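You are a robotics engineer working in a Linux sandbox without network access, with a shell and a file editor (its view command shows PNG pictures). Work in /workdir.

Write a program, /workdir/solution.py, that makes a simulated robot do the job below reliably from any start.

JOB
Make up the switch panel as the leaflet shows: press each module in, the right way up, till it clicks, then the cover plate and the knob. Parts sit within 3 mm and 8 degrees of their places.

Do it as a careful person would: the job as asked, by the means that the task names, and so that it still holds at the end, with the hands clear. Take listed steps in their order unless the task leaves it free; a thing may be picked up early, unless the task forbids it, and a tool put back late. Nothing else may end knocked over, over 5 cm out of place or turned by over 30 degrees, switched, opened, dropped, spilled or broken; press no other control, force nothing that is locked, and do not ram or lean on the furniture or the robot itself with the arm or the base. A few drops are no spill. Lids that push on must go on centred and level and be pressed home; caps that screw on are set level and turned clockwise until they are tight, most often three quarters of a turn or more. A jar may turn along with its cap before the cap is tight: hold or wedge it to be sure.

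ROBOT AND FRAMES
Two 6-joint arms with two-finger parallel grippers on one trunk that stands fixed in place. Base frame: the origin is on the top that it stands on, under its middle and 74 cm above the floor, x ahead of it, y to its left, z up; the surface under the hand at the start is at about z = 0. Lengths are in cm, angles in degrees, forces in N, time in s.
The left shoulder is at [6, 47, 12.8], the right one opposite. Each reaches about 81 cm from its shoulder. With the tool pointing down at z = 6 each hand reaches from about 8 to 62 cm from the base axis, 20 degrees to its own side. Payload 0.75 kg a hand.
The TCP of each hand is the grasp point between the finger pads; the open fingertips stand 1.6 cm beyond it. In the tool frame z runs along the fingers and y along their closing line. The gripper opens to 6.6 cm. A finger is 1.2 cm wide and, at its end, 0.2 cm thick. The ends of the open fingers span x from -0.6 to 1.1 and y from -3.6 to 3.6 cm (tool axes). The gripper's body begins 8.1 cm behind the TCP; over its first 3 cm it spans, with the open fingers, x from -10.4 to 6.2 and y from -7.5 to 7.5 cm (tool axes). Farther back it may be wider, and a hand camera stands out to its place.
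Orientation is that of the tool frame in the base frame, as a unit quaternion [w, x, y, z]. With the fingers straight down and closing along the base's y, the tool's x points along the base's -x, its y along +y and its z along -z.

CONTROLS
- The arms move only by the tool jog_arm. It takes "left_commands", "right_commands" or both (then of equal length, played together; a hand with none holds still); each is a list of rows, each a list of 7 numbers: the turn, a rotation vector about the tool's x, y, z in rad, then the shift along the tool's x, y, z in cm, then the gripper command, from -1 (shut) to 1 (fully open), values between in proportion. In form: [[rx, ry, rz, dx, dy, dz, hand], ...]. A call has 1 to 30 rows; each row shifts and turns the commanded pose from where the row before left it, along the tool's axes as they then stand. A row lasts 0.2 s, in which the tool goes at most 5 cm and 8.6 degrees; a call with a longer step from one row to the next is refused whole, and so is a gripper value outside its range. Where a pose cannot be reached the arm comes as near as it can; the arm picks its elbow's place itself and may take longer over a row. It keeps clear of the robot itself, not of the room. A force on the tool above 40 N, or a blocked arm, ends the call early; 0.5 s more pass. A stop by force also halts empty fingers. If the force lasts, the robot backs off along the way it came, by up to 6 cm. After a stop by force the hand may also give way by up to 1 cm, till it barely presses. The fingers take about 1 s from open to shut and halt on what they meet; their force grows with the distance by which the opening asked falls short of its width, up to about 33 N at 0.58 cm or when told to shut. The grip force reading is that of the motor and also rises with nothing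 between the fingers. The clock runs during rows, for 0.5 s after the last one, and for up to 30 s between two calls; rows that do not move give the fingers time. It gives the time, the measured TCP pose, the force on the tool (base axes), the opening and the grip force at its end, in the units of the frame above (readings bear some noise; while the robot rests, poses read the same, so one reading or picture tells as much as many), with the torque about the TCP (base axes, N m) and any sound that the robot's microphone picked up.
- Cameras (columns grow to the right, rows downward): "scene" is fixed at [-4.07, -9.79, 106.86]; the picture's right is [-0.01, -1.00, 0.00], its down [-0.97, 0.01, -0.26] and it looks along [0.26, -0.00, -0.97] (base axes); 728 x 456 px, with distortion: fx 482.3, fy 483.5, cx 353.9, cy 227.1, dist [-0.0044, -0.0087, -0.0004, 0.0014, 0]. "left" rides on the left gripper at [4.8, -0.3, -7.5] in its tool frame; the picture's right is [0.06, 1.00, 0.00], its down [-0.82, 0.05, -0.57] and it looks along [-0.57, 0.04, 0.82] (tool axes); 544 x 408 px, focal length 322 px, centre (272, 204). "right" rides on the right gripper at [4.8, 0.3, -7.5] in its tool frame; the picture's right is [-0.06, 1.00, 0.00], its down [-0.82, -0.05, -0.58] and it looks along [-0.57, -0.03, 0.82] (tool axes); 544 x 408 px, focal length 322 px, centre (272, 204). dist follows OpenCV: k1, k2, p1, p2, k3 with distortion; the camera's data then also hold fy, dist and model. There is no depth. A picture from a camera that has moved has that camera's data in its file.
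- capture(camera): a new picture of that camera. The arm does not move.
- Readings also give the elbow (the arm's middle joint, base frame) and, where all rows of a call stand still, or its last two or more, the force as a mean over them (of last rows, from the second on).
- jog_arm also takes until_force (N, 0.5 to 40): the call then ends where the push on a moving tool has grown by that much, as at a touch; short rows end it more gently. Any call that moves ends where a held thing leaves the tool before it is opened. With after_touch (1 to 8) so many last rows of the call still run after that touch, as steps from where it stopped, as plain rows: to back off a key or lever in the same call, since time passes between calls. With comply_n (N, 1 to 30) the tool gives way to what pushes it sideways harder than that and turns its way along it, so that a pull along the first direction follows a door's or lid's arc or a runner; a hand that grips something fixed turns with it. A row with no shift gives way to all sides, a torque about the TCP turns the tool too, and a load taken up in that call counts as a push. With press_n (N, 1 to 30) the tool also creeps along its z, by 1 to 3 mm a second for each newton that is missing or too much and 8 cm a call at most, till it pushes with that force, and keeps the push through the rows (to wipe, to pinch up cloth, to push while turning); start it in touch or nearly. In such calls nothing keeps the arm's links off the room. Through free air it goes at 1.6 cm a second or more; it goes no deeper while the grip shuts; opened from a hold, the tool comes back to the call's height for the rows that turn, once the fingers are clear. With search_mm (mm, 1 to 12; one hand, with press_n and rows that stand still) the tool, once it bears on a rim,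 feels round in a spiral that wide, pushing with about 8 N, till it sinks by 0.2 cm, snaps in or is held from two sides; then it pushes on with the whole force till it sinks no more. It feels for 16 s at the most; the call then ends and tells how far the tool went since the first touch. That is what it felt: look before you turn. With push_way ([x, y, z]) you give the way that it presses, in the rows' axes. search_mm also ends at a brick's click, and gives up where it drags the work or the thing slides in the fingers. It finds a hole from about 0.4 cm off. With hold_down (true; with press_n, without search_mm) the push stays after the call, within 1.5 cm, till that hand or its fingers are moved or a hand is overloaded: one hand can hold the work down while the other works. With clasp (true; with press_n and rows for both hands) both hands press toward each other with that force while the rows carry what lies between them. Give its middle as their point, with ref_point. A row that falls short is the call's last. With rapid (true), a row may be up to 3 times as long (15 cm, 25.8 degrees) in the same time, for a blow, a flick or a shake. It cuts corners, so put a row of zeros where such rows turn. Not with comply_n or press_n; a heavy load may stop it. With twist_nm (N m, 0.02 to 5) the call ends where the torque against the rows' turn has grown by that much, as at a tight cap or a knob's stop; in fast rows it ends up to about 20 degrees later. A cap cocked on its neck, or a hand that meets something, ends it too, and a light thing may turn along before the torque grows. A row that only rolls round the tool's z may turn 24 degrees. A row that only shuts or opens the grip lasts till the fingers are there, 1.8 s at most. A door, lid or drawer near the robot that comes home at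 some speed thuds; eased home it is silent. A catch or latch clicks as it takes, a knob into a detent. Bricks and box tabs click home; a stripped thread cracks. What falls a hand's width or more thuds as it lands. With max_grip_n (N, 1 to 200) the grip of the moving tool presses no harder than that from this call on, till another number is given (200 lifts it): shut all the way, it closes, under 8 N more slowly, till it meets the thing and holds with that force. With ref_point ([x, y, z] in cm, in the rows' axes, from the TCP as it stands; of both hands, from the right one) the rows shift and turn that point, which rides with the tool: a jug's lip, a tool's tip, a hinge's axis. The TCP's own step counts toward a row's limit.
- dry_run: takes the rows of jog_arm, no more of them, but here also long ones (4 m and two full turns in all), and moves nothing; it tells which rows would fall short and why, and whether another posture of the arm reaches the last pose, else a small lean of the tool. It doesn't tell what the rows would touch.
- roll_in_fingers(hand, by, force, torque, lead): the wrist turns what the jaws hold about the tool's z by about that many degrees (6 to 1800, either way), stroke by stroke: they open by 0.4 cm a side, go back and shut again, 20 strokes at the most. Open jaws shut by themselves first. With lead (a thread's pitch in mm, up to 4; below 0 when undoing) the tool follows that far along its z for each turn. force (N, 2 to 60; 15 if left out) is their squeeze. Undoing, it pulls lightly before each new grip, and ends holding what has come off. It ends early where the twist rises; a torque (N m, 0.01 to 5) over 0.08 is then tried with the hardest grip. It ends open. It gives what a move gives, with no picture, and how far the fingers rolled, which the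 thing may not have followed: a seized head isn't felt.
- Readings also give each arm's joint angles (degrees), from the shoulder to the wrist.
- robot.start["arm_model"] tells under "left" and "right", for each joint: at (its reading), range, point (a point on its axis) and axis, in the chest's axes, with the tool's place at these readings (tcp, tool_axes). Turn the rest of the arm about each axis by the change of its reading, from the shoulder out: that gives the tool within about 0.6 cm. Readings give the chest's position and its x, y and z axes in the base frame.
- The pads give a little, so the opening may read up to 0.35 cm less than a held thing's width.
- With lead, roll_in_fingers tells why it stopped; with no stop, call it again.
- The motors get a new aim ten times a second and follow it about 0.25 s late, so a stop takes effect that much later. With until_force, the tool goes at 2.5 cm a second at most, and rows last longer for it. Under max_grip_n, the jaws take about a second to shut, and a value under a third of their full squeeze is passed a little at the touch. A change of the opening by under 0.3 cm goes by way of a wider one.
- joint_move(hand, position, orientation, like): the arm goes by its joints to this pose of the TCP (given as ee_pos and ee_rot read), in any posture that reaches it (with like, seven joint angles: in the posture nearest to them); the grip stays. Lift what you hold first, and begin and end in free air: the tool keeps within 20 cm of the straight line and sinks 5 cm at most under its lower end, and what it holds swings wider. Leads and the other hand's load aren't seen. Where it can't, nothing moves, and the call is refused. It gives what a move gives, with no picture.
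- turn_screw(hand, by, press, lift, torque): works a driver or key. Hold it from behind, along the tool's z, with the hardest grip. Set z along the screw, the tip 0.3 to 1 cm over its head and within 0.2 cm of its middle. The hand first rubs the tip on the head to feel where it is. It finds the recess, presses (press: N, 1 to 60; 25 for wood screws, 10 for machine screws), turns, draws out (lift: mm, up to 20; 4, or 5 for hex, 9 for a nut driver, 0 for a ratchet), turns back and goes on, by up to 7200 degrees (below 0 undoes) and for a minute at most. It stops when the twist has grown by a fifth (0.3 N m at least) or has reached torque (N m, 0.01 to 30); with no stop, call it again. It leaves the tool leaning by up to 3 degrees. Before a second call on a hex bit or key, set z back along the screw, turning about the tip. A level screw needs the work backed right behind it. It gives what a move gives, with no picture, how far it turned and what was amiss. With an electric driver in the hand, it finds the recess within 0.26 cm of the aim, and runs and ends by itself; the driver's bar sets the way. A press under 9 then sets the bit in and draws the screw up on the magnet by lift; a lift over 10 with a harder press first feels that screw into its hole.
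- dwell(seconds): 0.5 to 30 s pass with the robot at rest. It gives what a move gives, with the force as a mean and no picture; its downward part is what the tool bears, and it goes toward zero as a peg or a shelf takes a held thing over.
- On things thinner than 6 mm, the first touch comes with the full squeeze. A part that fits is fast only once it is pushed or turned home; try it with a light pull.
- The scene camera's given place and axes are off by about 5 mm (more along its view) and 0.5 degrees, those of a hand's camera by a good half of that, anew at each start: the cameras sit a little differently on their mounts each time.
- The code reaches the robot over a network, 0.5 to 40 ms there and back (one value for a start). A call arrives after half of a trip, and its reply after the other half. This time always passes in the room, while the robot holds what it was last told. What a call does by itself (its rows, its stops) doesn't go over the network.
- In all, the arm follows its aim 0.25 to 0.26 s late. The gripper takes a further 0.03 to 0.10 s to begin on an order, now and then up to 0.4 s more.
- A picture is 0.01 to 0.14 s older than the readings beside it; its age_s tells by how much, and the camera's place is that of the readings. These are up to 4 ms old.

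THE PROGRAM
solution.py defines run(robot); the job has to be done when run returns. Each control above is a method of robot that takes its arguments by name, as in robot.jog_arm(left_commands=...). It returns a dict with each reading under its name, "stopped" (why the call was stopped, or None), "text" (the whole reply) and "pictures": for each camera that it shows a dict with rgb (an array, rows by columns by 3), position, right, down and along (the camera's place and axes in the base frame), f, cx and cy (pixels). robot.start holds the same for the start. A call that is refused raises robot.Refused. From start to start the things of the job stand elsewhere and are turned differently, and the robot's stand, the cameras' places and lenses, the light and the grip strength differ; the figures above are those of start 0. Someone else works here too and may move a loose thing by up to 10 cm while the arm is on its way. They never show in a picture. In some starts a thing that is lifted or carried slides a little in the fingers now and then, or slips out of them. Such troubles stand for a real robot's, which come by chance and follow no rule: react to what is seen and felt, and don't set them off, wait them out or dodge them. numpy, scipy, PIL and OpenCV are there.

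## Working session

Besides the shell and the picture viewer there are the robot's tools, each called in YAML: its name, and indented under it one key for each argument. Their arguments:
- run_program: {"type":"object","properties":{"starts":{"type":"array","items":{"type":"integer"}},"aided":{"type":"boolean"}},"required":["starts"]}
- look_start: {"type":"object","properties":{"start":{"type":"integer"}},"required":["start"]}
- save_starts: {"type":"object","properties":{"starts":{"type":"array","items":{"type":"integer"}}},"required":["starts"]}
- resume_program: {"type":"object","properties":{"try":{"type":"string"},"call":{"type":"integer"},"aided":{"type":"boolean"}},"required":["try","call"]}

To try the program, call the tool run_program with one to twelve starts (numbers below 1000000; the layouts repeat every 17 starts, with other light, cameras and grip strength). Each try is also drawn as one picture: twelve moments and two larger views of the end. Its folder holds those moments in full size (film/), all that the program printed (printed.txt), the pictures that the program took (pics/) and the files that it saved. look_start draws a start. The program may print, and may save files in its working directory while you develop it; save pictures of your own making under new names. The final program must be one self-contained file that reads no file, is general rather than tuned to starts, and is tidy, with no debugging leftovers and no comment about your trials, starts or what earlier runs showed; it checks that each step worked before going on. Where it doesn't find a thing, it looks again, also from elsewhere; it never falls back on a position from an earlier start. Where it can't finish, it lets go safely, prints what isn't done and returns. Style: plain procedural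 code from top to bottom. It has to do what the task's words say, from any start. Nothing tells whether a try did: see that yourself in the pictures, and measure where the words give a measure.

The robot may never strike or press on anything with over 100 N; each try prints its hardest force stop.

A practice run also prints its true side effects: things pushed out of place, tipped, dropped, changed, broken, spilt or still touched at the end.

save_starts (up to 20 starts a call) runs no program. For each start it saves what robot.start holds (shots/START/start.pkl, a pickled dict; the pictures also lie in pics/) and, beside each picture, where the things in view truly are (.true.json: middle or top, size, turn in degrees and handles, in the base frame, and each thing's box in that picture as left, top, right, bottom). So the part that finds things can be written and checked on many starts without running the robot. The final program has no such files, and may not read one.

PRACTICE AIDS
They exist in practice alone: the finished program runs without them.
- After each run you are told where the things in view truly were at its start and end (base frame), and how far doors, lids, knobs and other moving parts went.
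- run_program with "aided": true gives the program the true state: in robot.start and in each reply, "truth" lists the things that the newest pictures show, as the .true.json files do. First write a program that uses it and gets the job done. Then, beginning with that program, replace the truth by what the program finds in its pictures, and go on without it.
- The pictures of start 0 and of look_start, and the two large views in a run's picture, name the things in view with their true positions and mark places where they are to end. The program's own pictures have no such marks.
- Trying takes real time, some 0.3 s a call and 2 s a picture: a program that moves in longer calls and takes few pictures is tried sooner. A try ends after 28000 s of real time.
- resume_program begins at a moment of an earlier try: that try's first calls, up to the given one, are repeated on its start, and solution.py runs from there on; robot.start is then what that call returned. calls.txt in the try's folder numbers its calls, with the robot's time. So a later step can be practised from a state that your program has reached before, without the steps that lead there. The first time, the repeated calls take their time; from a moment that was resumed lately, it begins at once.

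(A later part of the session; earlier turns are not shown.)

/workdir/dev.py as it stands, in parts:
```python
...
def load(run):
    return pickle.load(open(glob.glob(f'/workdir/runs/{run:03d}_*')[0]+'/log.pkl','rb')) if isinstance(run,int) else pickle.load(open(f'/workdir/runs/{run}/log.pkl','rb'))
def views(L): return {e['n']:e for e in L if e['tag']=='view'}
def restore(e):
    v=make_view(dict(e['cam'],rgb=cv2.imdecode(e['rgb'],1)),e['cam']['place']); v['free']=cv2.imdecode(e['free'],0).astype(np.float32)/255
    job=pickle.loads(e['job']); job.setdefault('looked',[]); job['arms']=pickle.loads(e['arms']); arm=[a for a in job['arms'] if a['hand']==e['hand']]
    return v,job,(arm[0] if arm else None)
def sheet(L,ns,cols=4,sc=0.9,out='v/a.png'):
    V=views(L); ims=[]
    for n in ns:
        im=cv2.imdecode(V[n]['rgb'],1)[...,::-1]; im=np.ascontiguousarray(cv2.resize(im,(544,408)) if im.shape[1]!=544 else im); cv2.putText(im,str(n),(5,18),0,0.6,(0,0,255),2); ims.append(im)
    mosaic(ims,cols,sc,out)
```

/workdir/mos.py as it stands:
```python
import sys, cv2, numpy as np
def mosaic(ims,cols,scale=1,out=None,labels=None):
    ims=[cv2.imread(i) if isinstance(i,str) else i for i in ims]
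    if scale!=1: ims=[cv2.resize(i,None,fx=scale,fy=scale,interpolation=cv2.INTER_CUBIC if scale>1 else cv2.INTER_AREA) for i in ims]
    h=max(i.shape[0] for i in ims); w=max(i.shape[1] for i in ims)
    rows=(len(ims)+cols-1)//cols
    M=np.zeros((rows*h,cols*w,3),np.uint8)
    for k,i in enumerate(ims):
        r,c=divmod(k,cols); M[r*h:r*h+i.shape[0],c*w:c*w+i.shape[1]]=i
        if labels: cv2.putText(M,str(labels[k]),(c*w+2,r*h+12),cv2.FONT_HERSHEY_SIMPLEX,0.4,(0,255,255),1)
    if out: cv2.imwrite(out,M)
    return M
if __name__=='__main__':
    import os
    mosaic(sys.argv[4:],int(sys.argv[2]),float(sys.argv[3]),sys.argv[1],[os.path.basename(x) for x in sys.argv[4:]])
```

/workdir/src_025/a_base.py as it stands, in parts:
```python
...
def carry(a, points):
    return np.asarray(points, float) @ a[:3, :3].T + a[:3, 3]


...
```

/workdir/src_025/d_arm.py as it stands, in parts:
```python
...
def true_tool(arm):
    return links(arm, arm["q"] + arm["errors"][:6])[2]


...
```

```bash
cd /workdir && cat src/c_vision.py
```

```text
# ---------------------------------------------------------------- pictures


def given_place(picture):
    left, _, right = np.linalg.svd(np.stack([picture["right"], picture["down"], picture["along"]], 1))
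    place = moved(*picture["position"])
    place[:3, :3] = left @ right
    return place


def pixels(view, points):
    """Where points given in the camera's frame show in its picture."""
    depth = np.maximum(points[..., 2], 0.3)
    x, y = points[..., 0] / depth, points[..., 1] / depth
    if "dist" in view:
        k1, k2, p1, p2, k3 = view["dist"]
        r = np.minimum(x * x + y * y, 2.0)
        gain = 1 + r * (k1 + r * (k2 + r * k3))
        x, y = x * gain + 2 * p1 * x * y + p2 * (r + 2 * x * x), y * gain + p1 * (r + 2 * y * y) + 2 * p2 * x * y
    return np.stack([view["f"] * x + view["cx"] - 0.5, view.get("fy", view["f"]) * y + view["cy"] - 0.5], -1)


def world_pixels(view, points):
    return pixels(view, carry(inverse(view["place"]), points))


def sample(image, at):
    return cv2.remap(image, at[..., 0].astype(np.float32), at[..., 1].astype(np.float32), cv2.INTER_LINEAR)


def fill_hull(image, at, value):
    hull = cv2.convexHull(np.clip(at, -4000, 4000).astype(np.float32))
    cv2.fillConvexPoly(image, np.round(hull * 8).astype(np.int32), value, cv2.LINE_8, 3)


def soft_step(value, width):
    return 0.5 + 0.5 * np.tanh(value / (2 * width))


def make_view(picture, place):
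    """A picture with its camera's place and, for each pixel, its likeness to table, light, dark and warm."""
    view = {key: picture[key] for key in ("f", "fy", "cx", "cy", "dist") if key in picture}
    rgb = np.asarray(picture["rgb"], np.float32)
    smooth = cv2.GaussianBlur(rgb, (0, 0), 0.9) + 4
    teal = np.log((smooth[..., 1] + smooth[..., 2]) / (2 * smooth[..., 0]))
    light = np.log(smooth[..., 1])
    lit = smooth[..., 1] > 45
    table = lit & (abs(teal - np.percentile(teal[lit], 95)) < 0.1)
    teal -= np.median(teal[table])
    light -= np.median(light[table])
    is_table, is_warm, is_light = soft_step(teal + 0.14, 0.025), soft_step(-teal - 0.55, 0.05), soft_step(light + 0.12, 0.07)
    neutral = (1 - is_table) * (1 - is_warm)
    view.update(place=place, rgb=rgb, free=np.ones(rgb.shape[:2], np.float32),
                smooth=cv2.GaussianBlur(rgb, (0, 0), 0.7),
                classes=np.dstack([is_table, neutral * is_light, neutral * (1 - is_light), is_warm]).astype(np.float32))
    return view


def masked(view, hulls, margin):
    """The view with the given convex bodies of the world struck off its map of usable pixels."""
    free = np.ones_like(view["free"])
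    for points in hulls:
        local = carry(inverse(view["place"]), points)
        ahead, behind = local[local[:, 2] > 2, None], local[None, local[:, 2] <= 2]
        cuts = ahead + (behind - ahead) * (ahead[..., 2:] - 2) / (ahead[..., 2:] - behind[..., 2:])
        if len(ahead):
            fill_hull(free, pixels(view, np.vstack([ahead[:, 0], cuts.reshape(-1, 3)])), 0)
    return dict(view, free=cv2.erode(free, np.ones((2 * margin + 1, 2 * margin + 1))) * view["free"])


def unmasked(view):
    return dict(view, free=np.ones_like(view["free"]))


def layers(solids, local):
    """Solids from the farthest to the nearest, for a part posed in the camera's frame; boxes show their faces too."""
    eye, result = inverse(local)[:3, 3], []
    for points, paint in solids if eye[2] > max(points[:, 2].max() for points, _ in solids[:2]) else solids[::-1]:
        result.append((points, paint))
        for axis, sign in itertools.product(range(3 * paint.endswith("box")), (-1, 1)):
            along = sign * points[:, axis]
            if sign * eye[axis] - along.max() > 0.12 * norm(eye):
                result.append((points[along > along.max() - 0.1] + 0.02 * sign * np.eye(3)[axis], f"{paint} {axis}"))
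    return result


def inside(polygon, at):
    sides = np.roll(polygon, -1, 0) - polygon
    offsets = at[:, None] - polygon[None]
    return (sides[:, 0] * offsets[..., 1] - sides[:, 1] * offsets[..., 0] >= 0).all(1)


def outline(view, solids, local):
    """Points on a part's visible outlines and their normals in the picture, which point to the lighter side.

    Also tells for each point how much an edge counts that gets darker that way instead, and the points' spacing.
    """
    drawn = []
    for points, paint in layers(solids, local):
        at = pixels(view, carry(local, points))
        order = cv2.convexHull(at.astype(np.float32), returnPoints=False).ravel()
        drawn.append((points[order], at[order], paint))
    corners, owners = np.vstack([d[0] for d in drawn]), np.repeat(range(len(drawn)), [len(d[0]) for d in drawn])
    sides = np.vstack([np.roll(d[0], -1, 0) - d[0] for d in drawn])
    spans = np.vstack([np.roll(d[1], -1, 0) - d[1] for d in drawn])
    lengths = np.linalg.norm(spans, axis=1)
    spacing = np.clip(lengths.sum() / 150, 2, 6)
    counts = np.clip(lengths / spacing, 1, 60).astype(int) * (lengths >= 1)
    side = np.repeat(range(len(counts)), counts)
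    shares = (np.arange(len(side)) - np.repeat(np.cumsum(counts) - counts, counts) + 0.5) / counts[side]
    points, owners = corners[side] + shares[:, None] * sides[side], owners[side]
    normals = spans[side, ::-1] * (1, -1) / lengths[side, None]
    in_camera = carry(local, points)
    at = pixels(view, in_camera)
    shades = np.array([SHADE[paint] for _, _, paint in drawn] + [SHADE[None]])
    within, beyond = np.full(len(at), -1), np.full(len(at), -1)
    for index, (_, polygon, _) in enumerate(drawn):
        if len(polygon) > 2:
            within[inside(polygon, at - 0.3 * normals)] = index
            beyond[inside(polygon, at + 0.6 * normals)] = index
    step = shades[beyond] - shades[owners]
    keep = (within <= owners) & (step != 0) & (in_camera[:, 2] > 1)
    if len(at):
        keep &= sample(view["free"], at[None])[0] > 0.99
    doubt = np.where(abs(step) < 0.09, 1, np.where(beyond >= 0, 0, 0.5))
    return points[keep], normals[keep] * np.sign(step[keep, None]), doubt[keep], spacing


def nearest_edges(view, at, normals, doubt, reach):
    """Offset along each normal to the best edge nearby, and whether there is one."""
    steps = np.arange(-reach - 1.5, reach + 1.6, 0.5)
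    across = np.stack([-normals[:, 1], normals[:, 0]], 1)
    line = at[:, None] + steps[None, :, None] * normals[:, None]
    profile = sum(sample(view["smooth"], line + side * across[:, None]) for side in (-1.5, 0, 1.5)) / 3
    rise = np.linalg.norm(profile[:, 2:] ** 2 - profile[:, :-2] ** 2, axis=2)
    change = np.log((profile[:, 2:] + 20) / (profile[:, :-2] + 20))
    contrast = np.sqrt(np.mean(change ** 2, 2))
    trust = np.where(change.sum(2) > 0, 1, doubt[:, None])
    steps = steps[1:-1]
    peaks = (rise[:, 1:-1] >= rise[:, :-2]) & (rise[:, 1:-1] >= rise[:, 2:])
    merit = peaks * np.sqrt(np.minimum(contrast, 0.25) * trust)[:, 1:-1] * np.exp(-0.5 * (steps[1:-1] / reach) ** 2)
    rows, best = np.arange(len(at)), merit.argmax(1) + 1
    before, peak, after = rise[rows, best - 1], rise[rows, best], rise[rows, best + 1]
    offsets = steps[best] + 0.25 * np.clip((before - after) / np.minimum(before - 2 * peak + after, -1e-6), -1, 1)
    return offsets, (merit.max(1) > 0) & (contrast[rows, best] > 0.028)


def best_shift(view, solids, starts, reach):
    """Of the given poses, each slid about in the picture by up to reach pixels, the one that lies best on edges."""
    smooth = cv2.GaussianBlur(np.log(view["smooth"][..., :2].mean(2) + 20), (0, 0), 1.6)
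    slope = np.dstack([cv2.Sobel(smooth, cv2.CV_32F, 1, 0), cv2.Sobel(smooth, cv2.CV_32F, 0, 1)]) / 8
    slope *= (view["free"] / (np.linalg.norm(slope, axis=2) + 0.015))[..., None]
    half = reach // 2
    slope = np.pad(slope[::2, ::2], ((half + 1, half + 1), (half + 1, half + 1), (0, 0)))
    best_score, best = -np.inf, starts[0]
    for start in starts:
        local = inverse(view["place"]) @ start
        points, normals, doubt, _ = outline(unmasked(view), solids, local)
        score = np.zeros((2 * half + 1, 2 * half + 1))
        for (u, v), normal, weight in zip(np.round(pixels(view, carry(local, points)) / 2).astype(int) + 1, normals, doubt):
            rise = slope[v:v + 2 * half + 1, u:u + 2 * half + 1] @ normal
            score += np.maximum(rise, -weight * rise)
        score /= np.sqrt(len(points) + 1)
        if score.max() > best_score:
            v, u = np.unravel_index(score.argmax(), score.shape)
            turn = np.degrees(np.array([(half - v) * 1.86, (u - half) * 1.8, 0]) / view["f"])
            best_score, best = score.max(), view["place"] @ pose(turn) @ local
    return best


def fit_edges(view, solids, expected, pivot, slack, start=None, reaches=(8, 6, 4, 3, 2)):
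    """Pose of a part that lays its outlines on the picture's edges.

    The part may turn and shift from its expected pose by about slack, along the axes of the pose pivot.
    Also tells the share of outline that found an edge, and its support, which grows with the outline's length too.
    """
    to_camera, on_pivot = inverse(view["place"]) @ pivot, inverse(pivot) @ expected
    values = np.zeros(6) if start is None else six(inverse(pivot) @ start @ inverse(on_pivot))
    prior = np.diag(1 / np.asarray(slack, float) ** 2)

    def local(v):
        return to_camera @ pose(v[:3], v[3:]) @ on_pivot

    for reach in reaches:
        points, normals, doubt, spacing = outline(view, solids, local(values))
        if len(points) < 12:
            return {"place": expected, "share": 0.0, "support": 0.0}
        at = pixels(view, carry(local(values), points))
        offsets, found = nearest_edges(view, at, normals, doubt, reach)
        targets = at + offsets[:, None] * normals
        slopes = np.stack([((pixels(view, carry(local(values + step), points)) - at) * normals).sum(1) * 1e3
                           for step in np.eye(6) * 1e-3], 1)
        for _ in range(4):
            miss = ((targets - pixels(view, carry(local(values), points))) * normals).sum(1)
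            weights = found / (1 + (miss / (0.25 * reach)) ** 2) / (0.5 * reach) ** 2
            values = values + np.linalg.solve(slopes.T @ (slopes * weights[:, None]) + prior,
                                              slopes.T @ (weights * miss) - prior @ values)
    share = float(np.mean(found & (abs(miss) < 1.2)))
    length = len(points) * spacing * norm(local(values)[:3, 3]) / view["f"]
    return {"place": view["place"] @ local(values), "share": share, "support": length * (share - 0.35)}


def best_of(fits, measure="support"):
    return max(fits, key=lambda fit: fit[measure])


def close_up(view, centre, scale, size):
    """A made-up camera at the view's place that looks straight at a point, with the map of its pixels."""
    eye = view["place"][:3, 3]
    along = (centre - eye) / norm(centre - eye)
    right = np.cross(view["place"][:3, 1], along)
    right /= norm(right)
    place = moved(*eye)
    place[:3, :3] = np.stack([right, np.cross(along, right), along], 1)
    camera = {"place": place, "f": scale * norm(centre - eye), "cx": size / 2, "cy": size / 2}
    u, v = np.meshgrid(*2 * [(np.arange(size) + 0.5 - size / 2) / camera["f"]])
    return camera, world_pixels(view, carry(place, 50 * np.dstack([u, v, np.ones_like(u)])))


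def paint_part(camera, solids, place, image, colours):
    local = inverse(camera["place"]) @ place
    for points, paint in layers(solids, local):
        fill_hull(image, pixels(camera, carry(local, points)), colours[paint])
    return image


# ---------------------------------------------------------------- finding the loose parts

MATCH = {"white": (-1, 1, -0.2, 0.8), "dark": (-0.5, -0.3, 0.8, -0.8), "black": (-0.8, 0.4, 0.9, -0.8),
         "knob": (-0.6, 1, 0.5, -1), "ribs": (-0.5, 0.4, 0.8, -1)}
HALO = (0, -1, -0.35, -0.3)
FAMILY = {"blank": ("blank", "plain", "red", "amber"), "socket": WIDE, "charger": ("charger",), "knob": ("knob",)}
SIDES = {shape: (turned(y=87), turned(y=-87), turned(x=77), turned(x=-77)) for shape in FAMILY} | {"knob": (turned(y=90),)}


def shape_of(kind):
    return next((shape for shape, kinds in FAMILY.items() if kind in kinds), kind)


def middle(kind):
    return np.array([0, 0, {"knob": 0.8, "cover": 0.4}.get(kind, 1.7)])


def resting(kind, attitude, x, y, floor=0.0):
    """Pose of a part in this attitude that rests on the floor with its middle over x, y."""
    place = attitude @ moved(*-middle(kind))
    lowest = min(carry(place, points)[:, 2].min() for points, _ in SOLIDS[kind][:2])
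    return moved(x, y, floor - lowest) @ place


def upright(place):
    return place[2, 2] > 0.9


def attitudes(shape, lying):
    """The turns in which a shape looks different, as it stands or else as it lies on a side or on its face."""
    span = {"knob": 1, "socket": 90}.get(shape, 180)
    if not lying:
        return [turned(z=yaw) for yaw in range(0, span, 10)]
    over = [turned(z=yaw) @ turned(x=180) for yaw in range(0, span, 10) if shape != "knob"]
    sides = SIDES[shape][::4 if shape == "socket" else 2]
    return over + [turned(z=yaw) @ side for side in sides for yaw in range(0, 180 if shape == "knob" else 360, 10)]


def match_shape(view, spot, shape, turns):
    """The pose of a shape, resting near a spot in one of the given turns, that explains most of the picture."""
    scale, size, slide = 6, 84, 13
    camera, lookup = close_up(view, spot + (0, 0, 1.7), scale, size)
    seen = sample(view["free"], lookup)
    classes = sample(view["classes"], lookup) * seen[..., None]
    best = None
    for turn in turns:
        place = resting(shape, turn, *spot)
        colours = MATCH if upright(turn) else dict(MATCH, dark=MATCH["black"])
        weights = paint_part(camera, SOLIDS[shape][:2], place, np.zeros((size, size, 4), np.float32), colours)
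        body = (weights[..., 0] < 0).astype(np.uint8)
        weights[cv2.dilate(body, np.ones((7, 7))) > cv2.dilate(body, np.ones((3, 3)))] = HALO
        inner = np.s_[slide:-slide, slide:-slide]
        scores = cv2.matchTemplate(classes, weights[inner], cv2.TM_CCORR)
        if best is None or scores.max() > best[0]:
            v, u = np.unravel_index(scores.argmax(), scores.shape)
            ideal = weights[inner].max(2)
            shown = float((ideal * seen[v:v + len(ideal), u:u + len(ideal)]).sum())
            best = (float(scores.max()), place, u - slide, v - slide, shown, shown / float(ideal.sum()))
    score, place, u, v, shown, share = best
    centre, eye = carry(place, middle(shape)), camera["place"][:3, 3]
    ray = centre - eye + camera["place"][:3, :3] @ (u / scale, v / scale, 0)
    shift = eye + ray * (centre[2] - eye[2]) / ray[2] - centre
    return {"kind": shape, "place": moved(*shift) @ place, "score": score / scale ** 2,
            "match": score / max(shown, 1.0), "shown": share}


def read_face(view, shape, place):
    """Kind of module and way up that best explain the marks on a face, and how clearly they do.

    Glare can make black look white, so from near only the marks tell the charger from the other narrow modules.
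    """
    scale, size = 16, 112
    centre = carry(place, (0, 0, FACE_HEIGHT))
    camera, lookup = close_up(view, centre, scale, size)
    pixel = scale * norm(centre - view["place"][:3, 3]) / view["f"]
    blur = np.hypot(1.0, 0.9 * pixel)
    seen = np.log(cv2.GaussianBlur(sample(view["rgb"], lookup), (0, 0), 1.0) + 8)
    border = 0.2 + 0.8 * pixel / scale
    face = np.zeros((size, size), np.float32)
    fill_hull(face, world_pixels(camera, carry(place, slab(half_width(shape) - border, 2.25 - border, FACE_HEIGHT + 0.1))), 1)
    v, u = np.nonzero(face * sample(view["free"], lookup) > 0.99)
    if len(u) < 60 or camera["place"][:3, 2] @ place[:3, 2] > -0.3:
        return shape, place, 0.0
    u0, v0 = (u - size / 2) / size, (v - size / 2) / size
    trend = np.linalg.qr(np.stack([np.ones(len(u)), u0, v0, u0 * u0, u0 * v0, v0 * v0], 1))[0]

    def detail(values):
        level = values.mean(1, keepdims=True)
        colour = values - level
        return np.c_[level - trend @ (trend.T @ level), colour - colour.mean(0)].ravel()

    seen = detail(seen[v, u])
    costs = []
    kinds = FAMILY["blank"] + FAMILY["charger"] if shape != "socket" and pixel < 0.1 * scale else FAMILY[shape]
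    for kind, yaw in itertools.product(kinds, (0, 90, 180, 270)):
        if yaw in (90, 270) and kind not in WIDE or yaw == 180 and kind in ("blank", "amber"):
            continue
        drawn = np.full((size, size, 3), TINT[SOLIDS[kind][1][1]], np.float32)
        paint_part(camera, SOLIDS[kind][1:], place @ turned(z=yaw), drawn, TINT)
        drawn = detail(np.log(cv2.GaussianBlur(drawn, (0, 0), blur) + 0.04)[v, u])
        gain = np.clip(drawn @ seen / (drawn @ drawn + 1e-9), 0.35, 1.3)
        costs.append((float(np.sum((seen - gain * drawn) ** 2)), kind, yaw))
    costs.sort()
    return costs[0][1], place @ turned(z=costs[0][2]), (costs[1][0] / costs[0][0] - 1) * (len(u) > 0.85 * face.sum())


def place_of(part):
    return carry(part["place"], middle(part["kind"]))


def propped(view, part):
    """The part, drawn toward the camera if it would else be sunk into the table."""
    sunk = max(0, -0.2 - carry(part["place"], np.vstack(BODIES[part["kind"]]))[:, 2].min())
    ray = view["place"][:3, 3] - place_of(part)
    return dict(part, place=moved(*ray * sunk / ray[2]) @ part["place"])


def refine_part(view, table, part):
    """Fit a roughly placed part to the picture's edges and read which kind it is.

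    Its blur tells how little the picture is to be trusted: the size of a pixel there, or more if the part is
    partly hidden, fits badly or has no clear face.
    """
    pixel = norm(place_of(part) - view["place"][:3, 3]) / view["f"]
    reaches = [max(2, reach * min(1, 0.045 / pixel)) for reach in (8, 5, 3, 2)]
    tilt, clear = 0.4 if upright(part["place"]) else 6, 1.0
    for again in (False, True):
        if again and part["kind"] != "knob":
            part["kind"], part["place"], clear = read_face(view, shape_of(part["kind"]), part["place"])
        part.update(fit_edges(table, SOLIDS[part["kind"]], part["place"], moved(*place_of(part)),
                              (tilt, tilt, 10, 0.5, 0.5, 0.15), reaches=reaches))
    part["blur"] = pixel * (1 if part["shown"] > 0.97 and clear > 0.05 else 3) * (1 if upright(part["place"]) else 1.5)
    part["blur"] *= np.clip(0.85 / (part["share"] + 0.01), 1, 1.5) ** 6
    part["merit"] = part["score"] * part["share"] ** 2 * (1 if upright(part["place"]) else 0.8)
    return propped(view, part)


def examine(view, table, spot, upset):
    """The part near a spot, or None. After an upset it may also lie on a side or on its face."""
    found = []
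    for lying in (False, True):
        rough = [match_shape(table, spot, shape, attitudes(shape, lying)) for shape in FAMILY]
        rough = [part for part in rough if part["match"] > 0.3 and part["shown"] > (0.9 if lying else 0.45)]
        found += [refine_part(view, table, part) for part in rough if part["score"] > 0.65 * best_of(rough, "score")["score"]]
        best = best_of(found, "merit") if found else None
        if not upset or best and (best["shown"] < 0.8 or best["share"] > 0.85 and best["match"] > 0.6):
            break
    return best if best and best["share"] > 0.6 else None


def track(view, part, reach):
    """A known part with its pose fitted to a new picture, or None if it doesn't show near there."""
    kind, centre = part["kind"], moved(*place_of(part))
    tilt = 0.3 if part["place"][2, 2] > 0.999 else 4
    starts = [centre @ pose((0, 0, yaw), (0, 0, z)) @ inverse(centre) @ part["place"]
              for yaw in (-4, -2, 0, 2, 4) for z in ((-1.6, 0, 1.6) if kind == "cover" else (0,))]
    solids = SOLIDS[kind] if kind == "cover" else creased(SOLIDS[kind])
    solids = faceted(kind) if "searched" in part and part["place"][2, 2] < 0.98 else solids
    fit = fit_edges(view, solids, best_shift(view, solids, starts, reach), centre,
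                    (tilt, tilt, 3, 0.3, 0.3, 0.2) if kind != "knob" or tilt > 1 else (tilt, tilt, 0.01, 0.3, 0.3, 0.06))
    trace("track", kind, fit["share"], gap(fit["place"], part["place"]))
    return propped(view, dict(part, **fit)) if fit["share"] > 0.52 else None


def table_grid(step, z):
    x, y = np.meshgrid(np.arange(-10, 64, step), np.arange(-64, 64, step))
    return np.dstack([x, y, np.full(x.shape, z)])


def find_parts(view, table, upset):
    """All loose parts that a picture shows; table is the same view with all but the bare table masked."""
    grid = table_grid(0.25, 2.2)
    local = carry(inverse(view["place"]), grid)
    classes = sample(view["classes"] * table["free"][..., None], pixels(view, local))
    classes *= ((local[..., 2] > 1) & (np.linalg.norm(local, axis=2) < (170 if "dist" in view else 40)))[..., None]
    heap, around = cv2.GaussianBlur(classes @ (0, 1, 0.7, 1), (0, 0), 4), cv2.blur(classes, (41, 41))
    peaks = (heap == cv2.dilate(heap, np.ones((17, 17)))) & (heap > 0.16) & (around[..., 0] > 0.35 * around.sum(2))
    parts = [examine(view, table, spot * (1, 1, 0), upset) for spot in grid[peaks]]
    kept = []
    for part in sorted(filter(None, parts), key=lambda p: -p["merit"]):
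        if all(norm(place_of(part) - place_of(other)) > 2.2 for other in kept):
            kept.append(part)
    return kept


# ---------------------------------------------------------------- finding the frame, the cover plate and the leaflet


def match_plate(view, z, weigh, yaws):
    """Score and pose on a level plane where a plate's template matches best."""
    step = 0.4
    grid = table_grid(step, z)
    classes = sample(view["classes"] * view["free"][..., None], world_pixels(view, grid))
    x, y = np.meshgrid(*2 * [np.arange(-38, 39) * step])
    best = (-np.inf, None)
    for yaw in yaws:
        local = carry(turned(z=-yaw), np.dstack([x, y, 0 * x]))
        weights = weigh(abs(local[..., 0]), abs(local[..., 1])).astype(np.float32)
        scores = cv2.matchTemplate(classes, weights, cv2.TM_CCORR) / weights.max(2).sum()
        if scores.max() > best[0]:
            row, column = np.unravel_index(scores.argmax(), scores.shape)
            best = (float(scores.max()), moved(*grid[row + 38, column + 38]) @ turned(z=yaw))
    return best


def frame_weights(x, y):
    top = (x < FRAME_HALF[0]) & (y < FRAME_HALF[1])
    slots = (x < 9) & (abs(y - ROW_Y) < 1.9)
    around = ~top & (x < FRAME_HALF[0] + 2) & (y < FRAME_HALF[1] + 2)
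    return (np.multiply.outer(top & ~slots, (-1, 1, 0, -1)) + np.multiply.outer(slots, (-1.5, 0.3, 0.6, -1))
            + np.multiply.outer(around, (0.5, -1, -0.3, 1)))


def cover_weights(x, y):
    whole = (x < 10.4) & (y < 7.8)
    windows = (x < 9.05) & (abs(y - ROW_Y) < 2.3)
    around = ~whole & (x < 11.6) & (y < 9)
    return np.multiply.outer(whole & ~windows, (-1, 1, -1, -1)) + np.multiply.outer(windows | around, (0.5, -1, 0, 0.5))


def find_leaflet(view, frame):
    """Pose of the middle of the leaflet's front foot."""
    face = [(x, 0.364 * z, z) for x in np.arange(-20.25, 21, 1.5) for z in (0.8, 3)]
    face += [(x, 0.364 * z, z) for x in (-20.2, 20.2) for z in np.arange(1, 12.0)]
    around = [(x, -1.0, 0) for x in np.arange(-20.25, 21, 1.5)]
    around += [(x, 0.364 * z, z) for x in (-21.8, 21.8) for z in np.arange(1, 8.0)]
    offsets = np.stack(np.meshgrid(np.arange(-16, 16, 0.6), np.arange(-25, 25, 0.6), [0.0]), -1).reshape(-1, 1, 3)
    offsets = offsets + (frame[0, 3] + 24, frame[1, 3], 0)
    light = (view["classes"][..., 1] - view["classes"][..., 0]) * view["free"]
    best = (-np.inf, None)
    for yaw in range(-120, -59, 2):
        values = sample(light, world_pixels(view, offsets + carry(turned(z=yaw), face + around)))
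        scores = (values[:, :len(face)].mean(1) - values[:, len(face):].mean(1)) / 2
        if scores.max() > best[0]:
            best = (float(scores.max()), moved(*offsets[scores.argmax(), 0]) @ turned(z=yaw))
    return best[1]
```

```bash
cd /workdir && cat dev.py && cat tsum.sh && awk '$1>=140 && $1<=260' runs/030_start59/trace.txt | cut -c1-200
```

```text
import pickle, json, time, sys, glob
for f in sorted(glob.glob('/workdir/src/[a-y]_*.py')): exec(compile(open(f).read(),f,'exec'))
from mos import mosaic
np.set_printoptions(precision=2,suppress=True,linewidth=200)
def show(view,items,sc=2,free=None,im=None):
    if im is None: im=cv2.resize(view['rgb'].astype(np.uint8)[...,::-1],None,fx=sc,fy=sc,interpolation=cv2.INTER_CUBIC)
    for solids,place in items:
        pts=outline(unmasked(view),solids,inverse(view['place'])@place)[0]
        for q in (world_pixels(view,carry(place,pts))+0.5)*sc-0.5: cv2.circle(im,tuple(np.round(q*8).astype(int)),8,(0,255,255),-1,cv2.LINE_AA,3)
    return im
def trace(*a): print(*[f'{x:.2f}' if isinstance(x,float) else x for x in a])
def load(run):
    return pickle.load(open(glob.glob(f'/workdir/runs/{run:03d}_*')[0]+'/log.pkl','rb')) if isinstance(run,int) else pickle.load(open(f'/workdir/runs/{run}/log.pkl','rb'))
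def views(L): return {e['n']:e for e in L if e['tag']=='view'}
def restore(e):
    v=make_view(dict(e['cam'],rgb=cv2.imdecode(e['rgb'],1)),e['cam']['place']); v['free']=cv2.imdecode(e['free'],0).astype(np.float32)/255
    job=pickle.loads(e['job']); job.setdefault('looked',[]); job['arms']=pickle.loads(e['arms']); arm=[a for a in job['arms'] if a['hand']==e['hand']]
    return v,job,(arm[0] if arm else None)
def sheet(L,ns,cols=4,sc=0.9,out='v/a.png'):
    V=views(L); ims=[]
    for n in ns:
        im=cv2.imdecode(V[n]['rgb'],1)[...,::-1]; im=np.ascontiguousarray(cv2.resize(im,(544,408)) if im.shape[1]!=544 else im); cv2.putText(im,str(n),(5,18),0,0.6,(0,0,255),2); ims.append(im)
    mosaic(ims,cols,sc,out)
# brief: unusual lines of a run's trace
grep -vE " (extra capture|panel 0\.[6-9]|panel 1|miss|held|track [a-z]+ (0\.[7-9]|1)|face|grasp|width|press |home|sighting|dry|lies (0\.[7-9]|1)|lowered)" runs/$1/trace.txt | grep -v "heard.: .*snap" | cut -c1-${2:-150}
 140  207.7 dry every row is in reach
 141  207.7 dry every row is in reach
 142  207.7 dry every row is in reach
 143  207.7 dry right hand would fall short: row 9 (row 9: the arm would meet the robot's body; short by 0.8 cm and 0.0 degrees; no clear posture reaches the last pos
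 144  207.7 dry every row is in reach
 145  207.7 dry right hand would fall short: row 9 (row 9: the arm would meet the robot's body; short by 1.8 cm and 0.0 degrees; no clear posture reaches the last pos
 146  207.7 dry right hand would fall short: row 9 (row 9: the arm would meet the robot's body; short by 0.4 cm and 0.0 degrees; another posture of the arm reaches th
 147  207.7 dry right hand would fall short: row 9 (row 9: the arm would meet the robot's body; short by 1.8 cm and 0.0 degrees; no clear posture reaches the last pos
 148  207.7 dry right hand would fall short: row 9 (row 9: the arm would meet the robot's body; short by 1.8 cm and 0.0 degrees; no clear posture reaches the last pos
 148  207.7 plan plain 17.95 right [  7.46 -35.37] 2.20 [-12.56  12.56  89.36   0.     0.6    3.7 ] [26.69 -6.84  4.38] 0
 152  221.7 track plain 0.84 [-0.    0.   -0.03 -0.    0.    0.07]
 153  221.7 dry every row is in reach
 155  224.3 track plain 0.68 [-0.03  0.    0.02  0.01 -0.    0.07]
 155  224.3 face plain 2.15
 157  228.4 grasp [0.02 0.02 0.05]
 158  229.4 width 2.09 2.20
 160  232.1 SLID 0.52 0.71 [  0.33 -15.31   0.11   0.08   0.     0.07]
 160  232.1 plan plain 10.58 right held 2.20 [-24.27  24.81  87.61   0.01   0.86   3.53] [26.69 -6.84  4.38] 0
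 162  236.9 held 0.58 0.62 [-0.01  0.07  0.01  0.   -0.01 -0.01]
 162  236.9 panel 0.94 [ 0.06  0.18 -0.1   0.02  0.06  0.01]
 162  236.9 miss [-1.26  0.72 -0.12  1.26 -0.25  3.44]
 168  247.4 SLID 0.60 0.70 [ 0.15  7.3  -0.04 -0.12 -0.01  0.29]
 168  247.4 panel 0.91 [ 0.15  0.19 -0.09  0.05  0.01 -0.01]
 168  247.4 miss [-0.23  6.74  0.33 -0.42  0.   -0.26]
 172  254.0 held 0.66 0.64 [ 0.   -0.01 -0.02  0.    0.    0.01]
 172  254.0 panel 0.86 [ 0.15  0.24 -0.15  0.02  0.04 -0.02]
 172  254.0 miss [ 0.2   0.23 -0.16  0.03 -0.01  0.02]
 174  257.7 held 0.67 0.65 [-0.   -0.02  0.01  0.   -0.    0.  ]
 174  257.7 panel 0.90 [ 0.13  0.2  -0.2   0.05  0.04  0.  ]
 174  257.7 lowered [ 0.01 -0.07  1.72 -0.01 -0.01  1.72] [-0.95 -0.34 -0.23]
 176  259.9 held 0.66 0.65 [-0.01 -0.02  0.    0.   -0.   -0.  ]
 176  259.9 panel 0.90 [ 0.1   0.27 -0.2   0.05  0.03 -0.  ]
 176  259.9 lowered [-0.01 -0.11  1.72 -0.04 -0.04  1.72] [-1.13 -0.41 -0.2 ]
 178  262.1 held 0.66 0.62 [-0.   -0.03  0.01  0.   -0.    0.  ]
 178  262.1 panel 0.90 [ 0.08  0.17 -0.13  0.05  0.   -0.  ]
 178  262.1 lowered [-0.05 -0.14  1.72 -0.08 -0.06  1.72] [-1.33 -0.49 -0.14]
 182  268.6 panel 0.99 [-0.07  0.16 -0.13  0.07  0.01 -0.01]
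 182  268.6 home 0.40 [ 0.16 -0.02 -0.31  0.06 -0.02  0.08]
 182  268.6 lies 0.68 [ 9.44  0.25 -0.49  0.02 -0.08  1.  ]
 186  275.2 press 8 [-0.08  0.14  0.55]
 187  277.1 press 14 [-0.09  0.19  0.53]
 188  279.0 press 20 [-0.09  0.22  0.51]
 189  280.9 press 26 [-0.07  0.28  0.5 ]
 190  282.9 press 30 [-0.08  0.34  0.51]
 191  284.8 press 30 [-0.1   0.37  0.49]
 196  290.8 panel 0.96 [-0.06  0.22 -0.01  0.05  0.02  0.02]
 196  290.8 home 0.51 [ 0.12 -0.03 -0.6   0.05 -0.09  0.01]
 196  290.8 lies 0.67 [10.18 -0.14 -0.56 -0.01 -0.11  0.91]
 198  293.2 panel 0.95 [ 0.06 -0.02 -0.02  0.04 -0.    0.02]
 198  293.2 home 0.47 [-0.15  0.03  0.5  -0.09 -0.12 -0.06]
 198  293.2 lies 0.79 [ 9.33 -0.68  1.69 -0.06 -0.11  0.84]
 198  293.2 plan blank 10.65 right [26.62 -6.78] 4.50 [  0.    -0.   180.    -0.28   0.     3.82] [ 40. -10.   0.] None
 200  296.8 track blank 0.70 [-0.34 -8.07  2.43  0.36  0.12  0.03]
 200  296.8 LOOK FURTHER plain survey 0
 202  304.1 cover 0.58 1.00 [ -0.    -0.01 -86.66  29.57 -35.98   1.61]
 202  304.1 parts [('cover', 30.0, -36.0), ('knob', 9.0, 17.0), ('blank', 23.0, 19.0), ('red', 4.0, 11.0), ('socket', 36.0, 25.0), ('red', 44.0, 14.0), ('charger', 30.0, 12.0), ('blank', 27.0, -7.0), 
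 202  304.1 LOOK FURTHER plain look_at [ -3.7  -37.62   1.69]
 204  313.6 LOOK FURTHER plain look_at [ 13.22 -29.74   1.69]
 206  320.6 LOOK FURTHER plain look_at [  2.9  -21.03   1.7 ]
 208  325.6 LOOK FURTHER plain look_at [44.33 13.87  1.64]
 211  338.1 plan plain 12.09 left [44.49 13.9 ] 4.50 [ 0.   -8.    0.    0.11  0.    3.85] [26.69 -6.84  4.38] 0
 213  348.4 track plain 0.74 [-0.04  0.02  0.08  0.   -0.01  0.05]
 215  351.5 track plain 0.77 [-0.25  0.03 -0.04 -0.03 -0.04  0.02]
 215  351.5 face plain 7.89
 217  355.4 grasp [-0.04  0.05  0.03]
 218  356.9 width 4.38 4.50
 220  359.6 held 0.87 0.86 [ 0.03 -0.06 -0.05  0.01  0.03  0.06]
 220  359.6 plan plain 6.72 left held 4.50 [ 0.03 -7.94 -0.04  0.13 -0.03  3.89] [26.69 -6.84  4.38] 0
 223  367.4 held 0.82 0.83 [-0.06  0.13  0.    0.    0.   -0.  ]
 223  367.4 panel 0.90 [-0.06  0.23 -0.12  0.05 -0.08  0.05]
 223  367.4 miss [ 1.51  0.22  0.32 -0.27  0.51  2.74]
 233  385.5 SLID 0.68 0.84 [-0.2   2.28  0.04 -0.02  0.   -0.03]
 233  385.5 panel 0.86 [-0.1   0.22 -0.11  0.05 -0.05  0.05]
 233  385.5 miss [ 0.44 -1.78  0.07  0.08 -0.41  1.54]
 243  402.5 SLID 0.56 0.87 [-0.29  3.93  0.05 -0.04 -0.   -0.05]
 243  402.5 panel 0.82 [-0.03  0.09  0.    0.04 -0.05  0.05]
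 243  402.5 miss [ 2.08 -1.84  0.09  0.11 -0.43  1.52]
 253  419.4 SLID 0.63 0.92 [-0.26  3.35 -0.03 -0.02 -0.01 -0.07]
 253  419.4 panel 0.81 [-0.06  0.1  -0.01  0.04 -0.    0.03]
 253  419.4 plan plain 10.52 left held 4.50 [ -0.72 -17.51  -0.04  -0.05  -0.02   3.74] [26.69 -6.84  4.38] 0
 255  420.7 held 0.89 0.89 [-0.   -0.07  0.02 -0.    0.    0.  ]
 255  420.7 panel 0.93 [-0.07  0.21 -0.06  0.05 -0.03  0.  ]
 255  420.7 miss [ 2.5   0.72 -0.04 -0.21  1.    1.68]
```

```bash
cd /workdir && cat > t70.py <<'E'
exec(open("dev.py").read())
L=load('030_start59'); V=views(L)
sheet(L,[160,172,178,182,196,198],3,1.0)
for n in (160,172,174,178,182,196,198):
    t=V[n]['truth']
    print(n,[ (x['name'],x.get('middle'),x.get('turn'),{k:v for k,v in x.items() if k not in ('name','middle','turn','box','size','boxes')}) for x in (t or []) if isinstance(x,dict) and abs(np.array(x.get('middle',[0,0,0]))[:2]-(26.7,-6.8)).max()<3])
print(V[182]['truth'][:2] if V[182]['truth'] else None)
E
python3 t70.py
```

```text
160 []
172 []
174 []
178 []
182 []
196 []
198 []
[{'name': 'plain rocker module', 'centre': [26.2, -4.4, 4.7], 'size': [2.2, 4.5, 3.5], 'yaw': -90.0, 'tilt': 0, 'foot_top_z': [3.0, 6.5]}, {'name': 'plain rocker module', 'centre': [26.0, -6.7, 6.0], 'size': [2.2, 4.5, 3.5], 'yaw': -90.0, 'tilt': 33, 'foot_top_z': [3.3, 8.7]}]
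```

View /workdir/v/a.png

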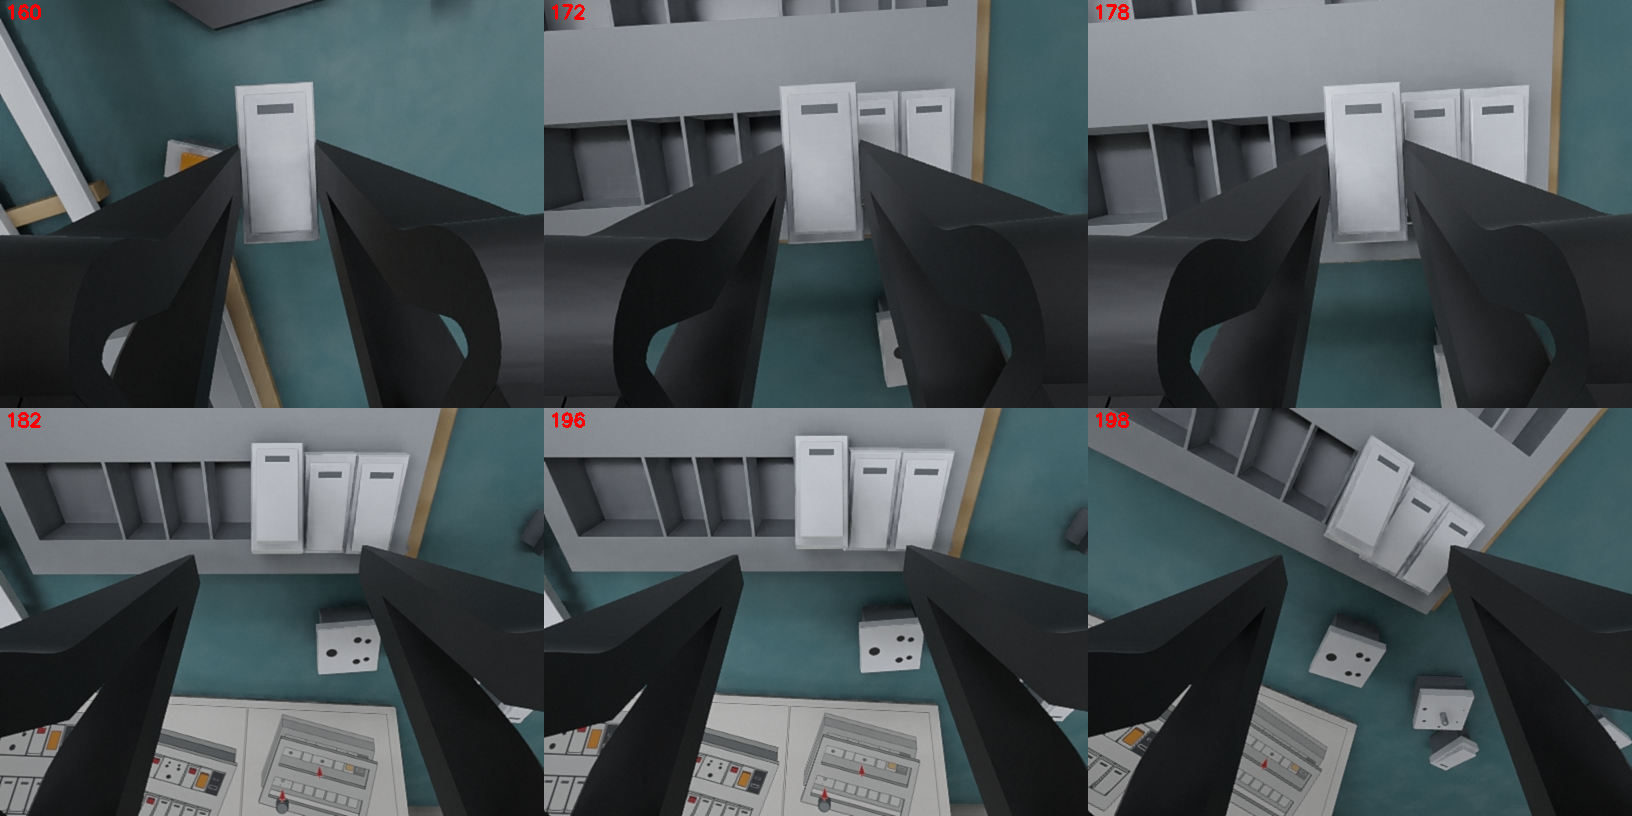

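```bash
cd /workdir && cat > t70.py <<'E'
exec(open("dev.py").read())
L=load('030_start59'); V=views(L)
for n in (155,160,162,168,172,174,176,178,182,196,198):
    t=V[n]['truth']
    v,job,arm=restore(V[n])
    h=arm['held']
    est=true_tool(arm)@h['in_hand'] if h else None
    print(n,[(x['centre'],x['yaw'],x['tilt']) for x in t if 'plain' in x['name'] and (x['centre'][2]>5 or n<160)], None if est is None else (carry(est,(0,0,1.75)), np.degrees(np.arccos(est[2,2])).round(1)), np.degrees(np.arccos(-true_tool(arm)[2,2])).round(1))
E
python3 t70.py
```

```text
155 [([26.2, -4.4, 4.7], -90.0, 0), ([7.0, -34.8, 1.7], -11.0, 0), ([26.2, -2.1, 4.8], -90.0, 1), ([43.9, 14.2, 1.7], 84.0, 0)] None 16.3
160 [([7.9, -30.5, 11.9], -11.0, 17)] (array([  8.12, -30.64,  11.84]), np.float64(0.7)) 15.3
162 [([27.5, -6.7, 12.0], -90.0, 1)] (array([28.09, -6.89, 11.94]), np.float64(0.2)) 31.1
168 [([26.2, -6.6, 8.5], -90.0, 2)] (array([26.81, -6.72,  8.51]), np.float64(1.8)) 30.0
172 [([26.5, -6.6, 8.9], -90.0, 8)] (array([26.84, -6.71,  8.52]), np.float64(1.7)) 23.6
174 [([26.3, -6.7, 6.8], -91.0, 7)] (array([26.71, -6.8 ,  6.45]), np.float64(1.2)) 25.2
176 [([26.3, -6.6, 6.8], -91.0, 7)] (array([26.67, -6.79,  6.45]), np.float64(1.4)) 25.4
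178 [([26.3, -6.6, 6.8], -91.0, 6)] (array([26.64, -6.77,  6.45]), np.float64(1.6)) 25.5
182 [([26.0, -6.7, 6.0], -90.0, 33)] None 0.2
196 [([25.9, -6.6, 6.0], -90.0, 32)] None 0.2
198 [([25.9, -6.6, 6.0], -90.0, 32)] None 0.1
```

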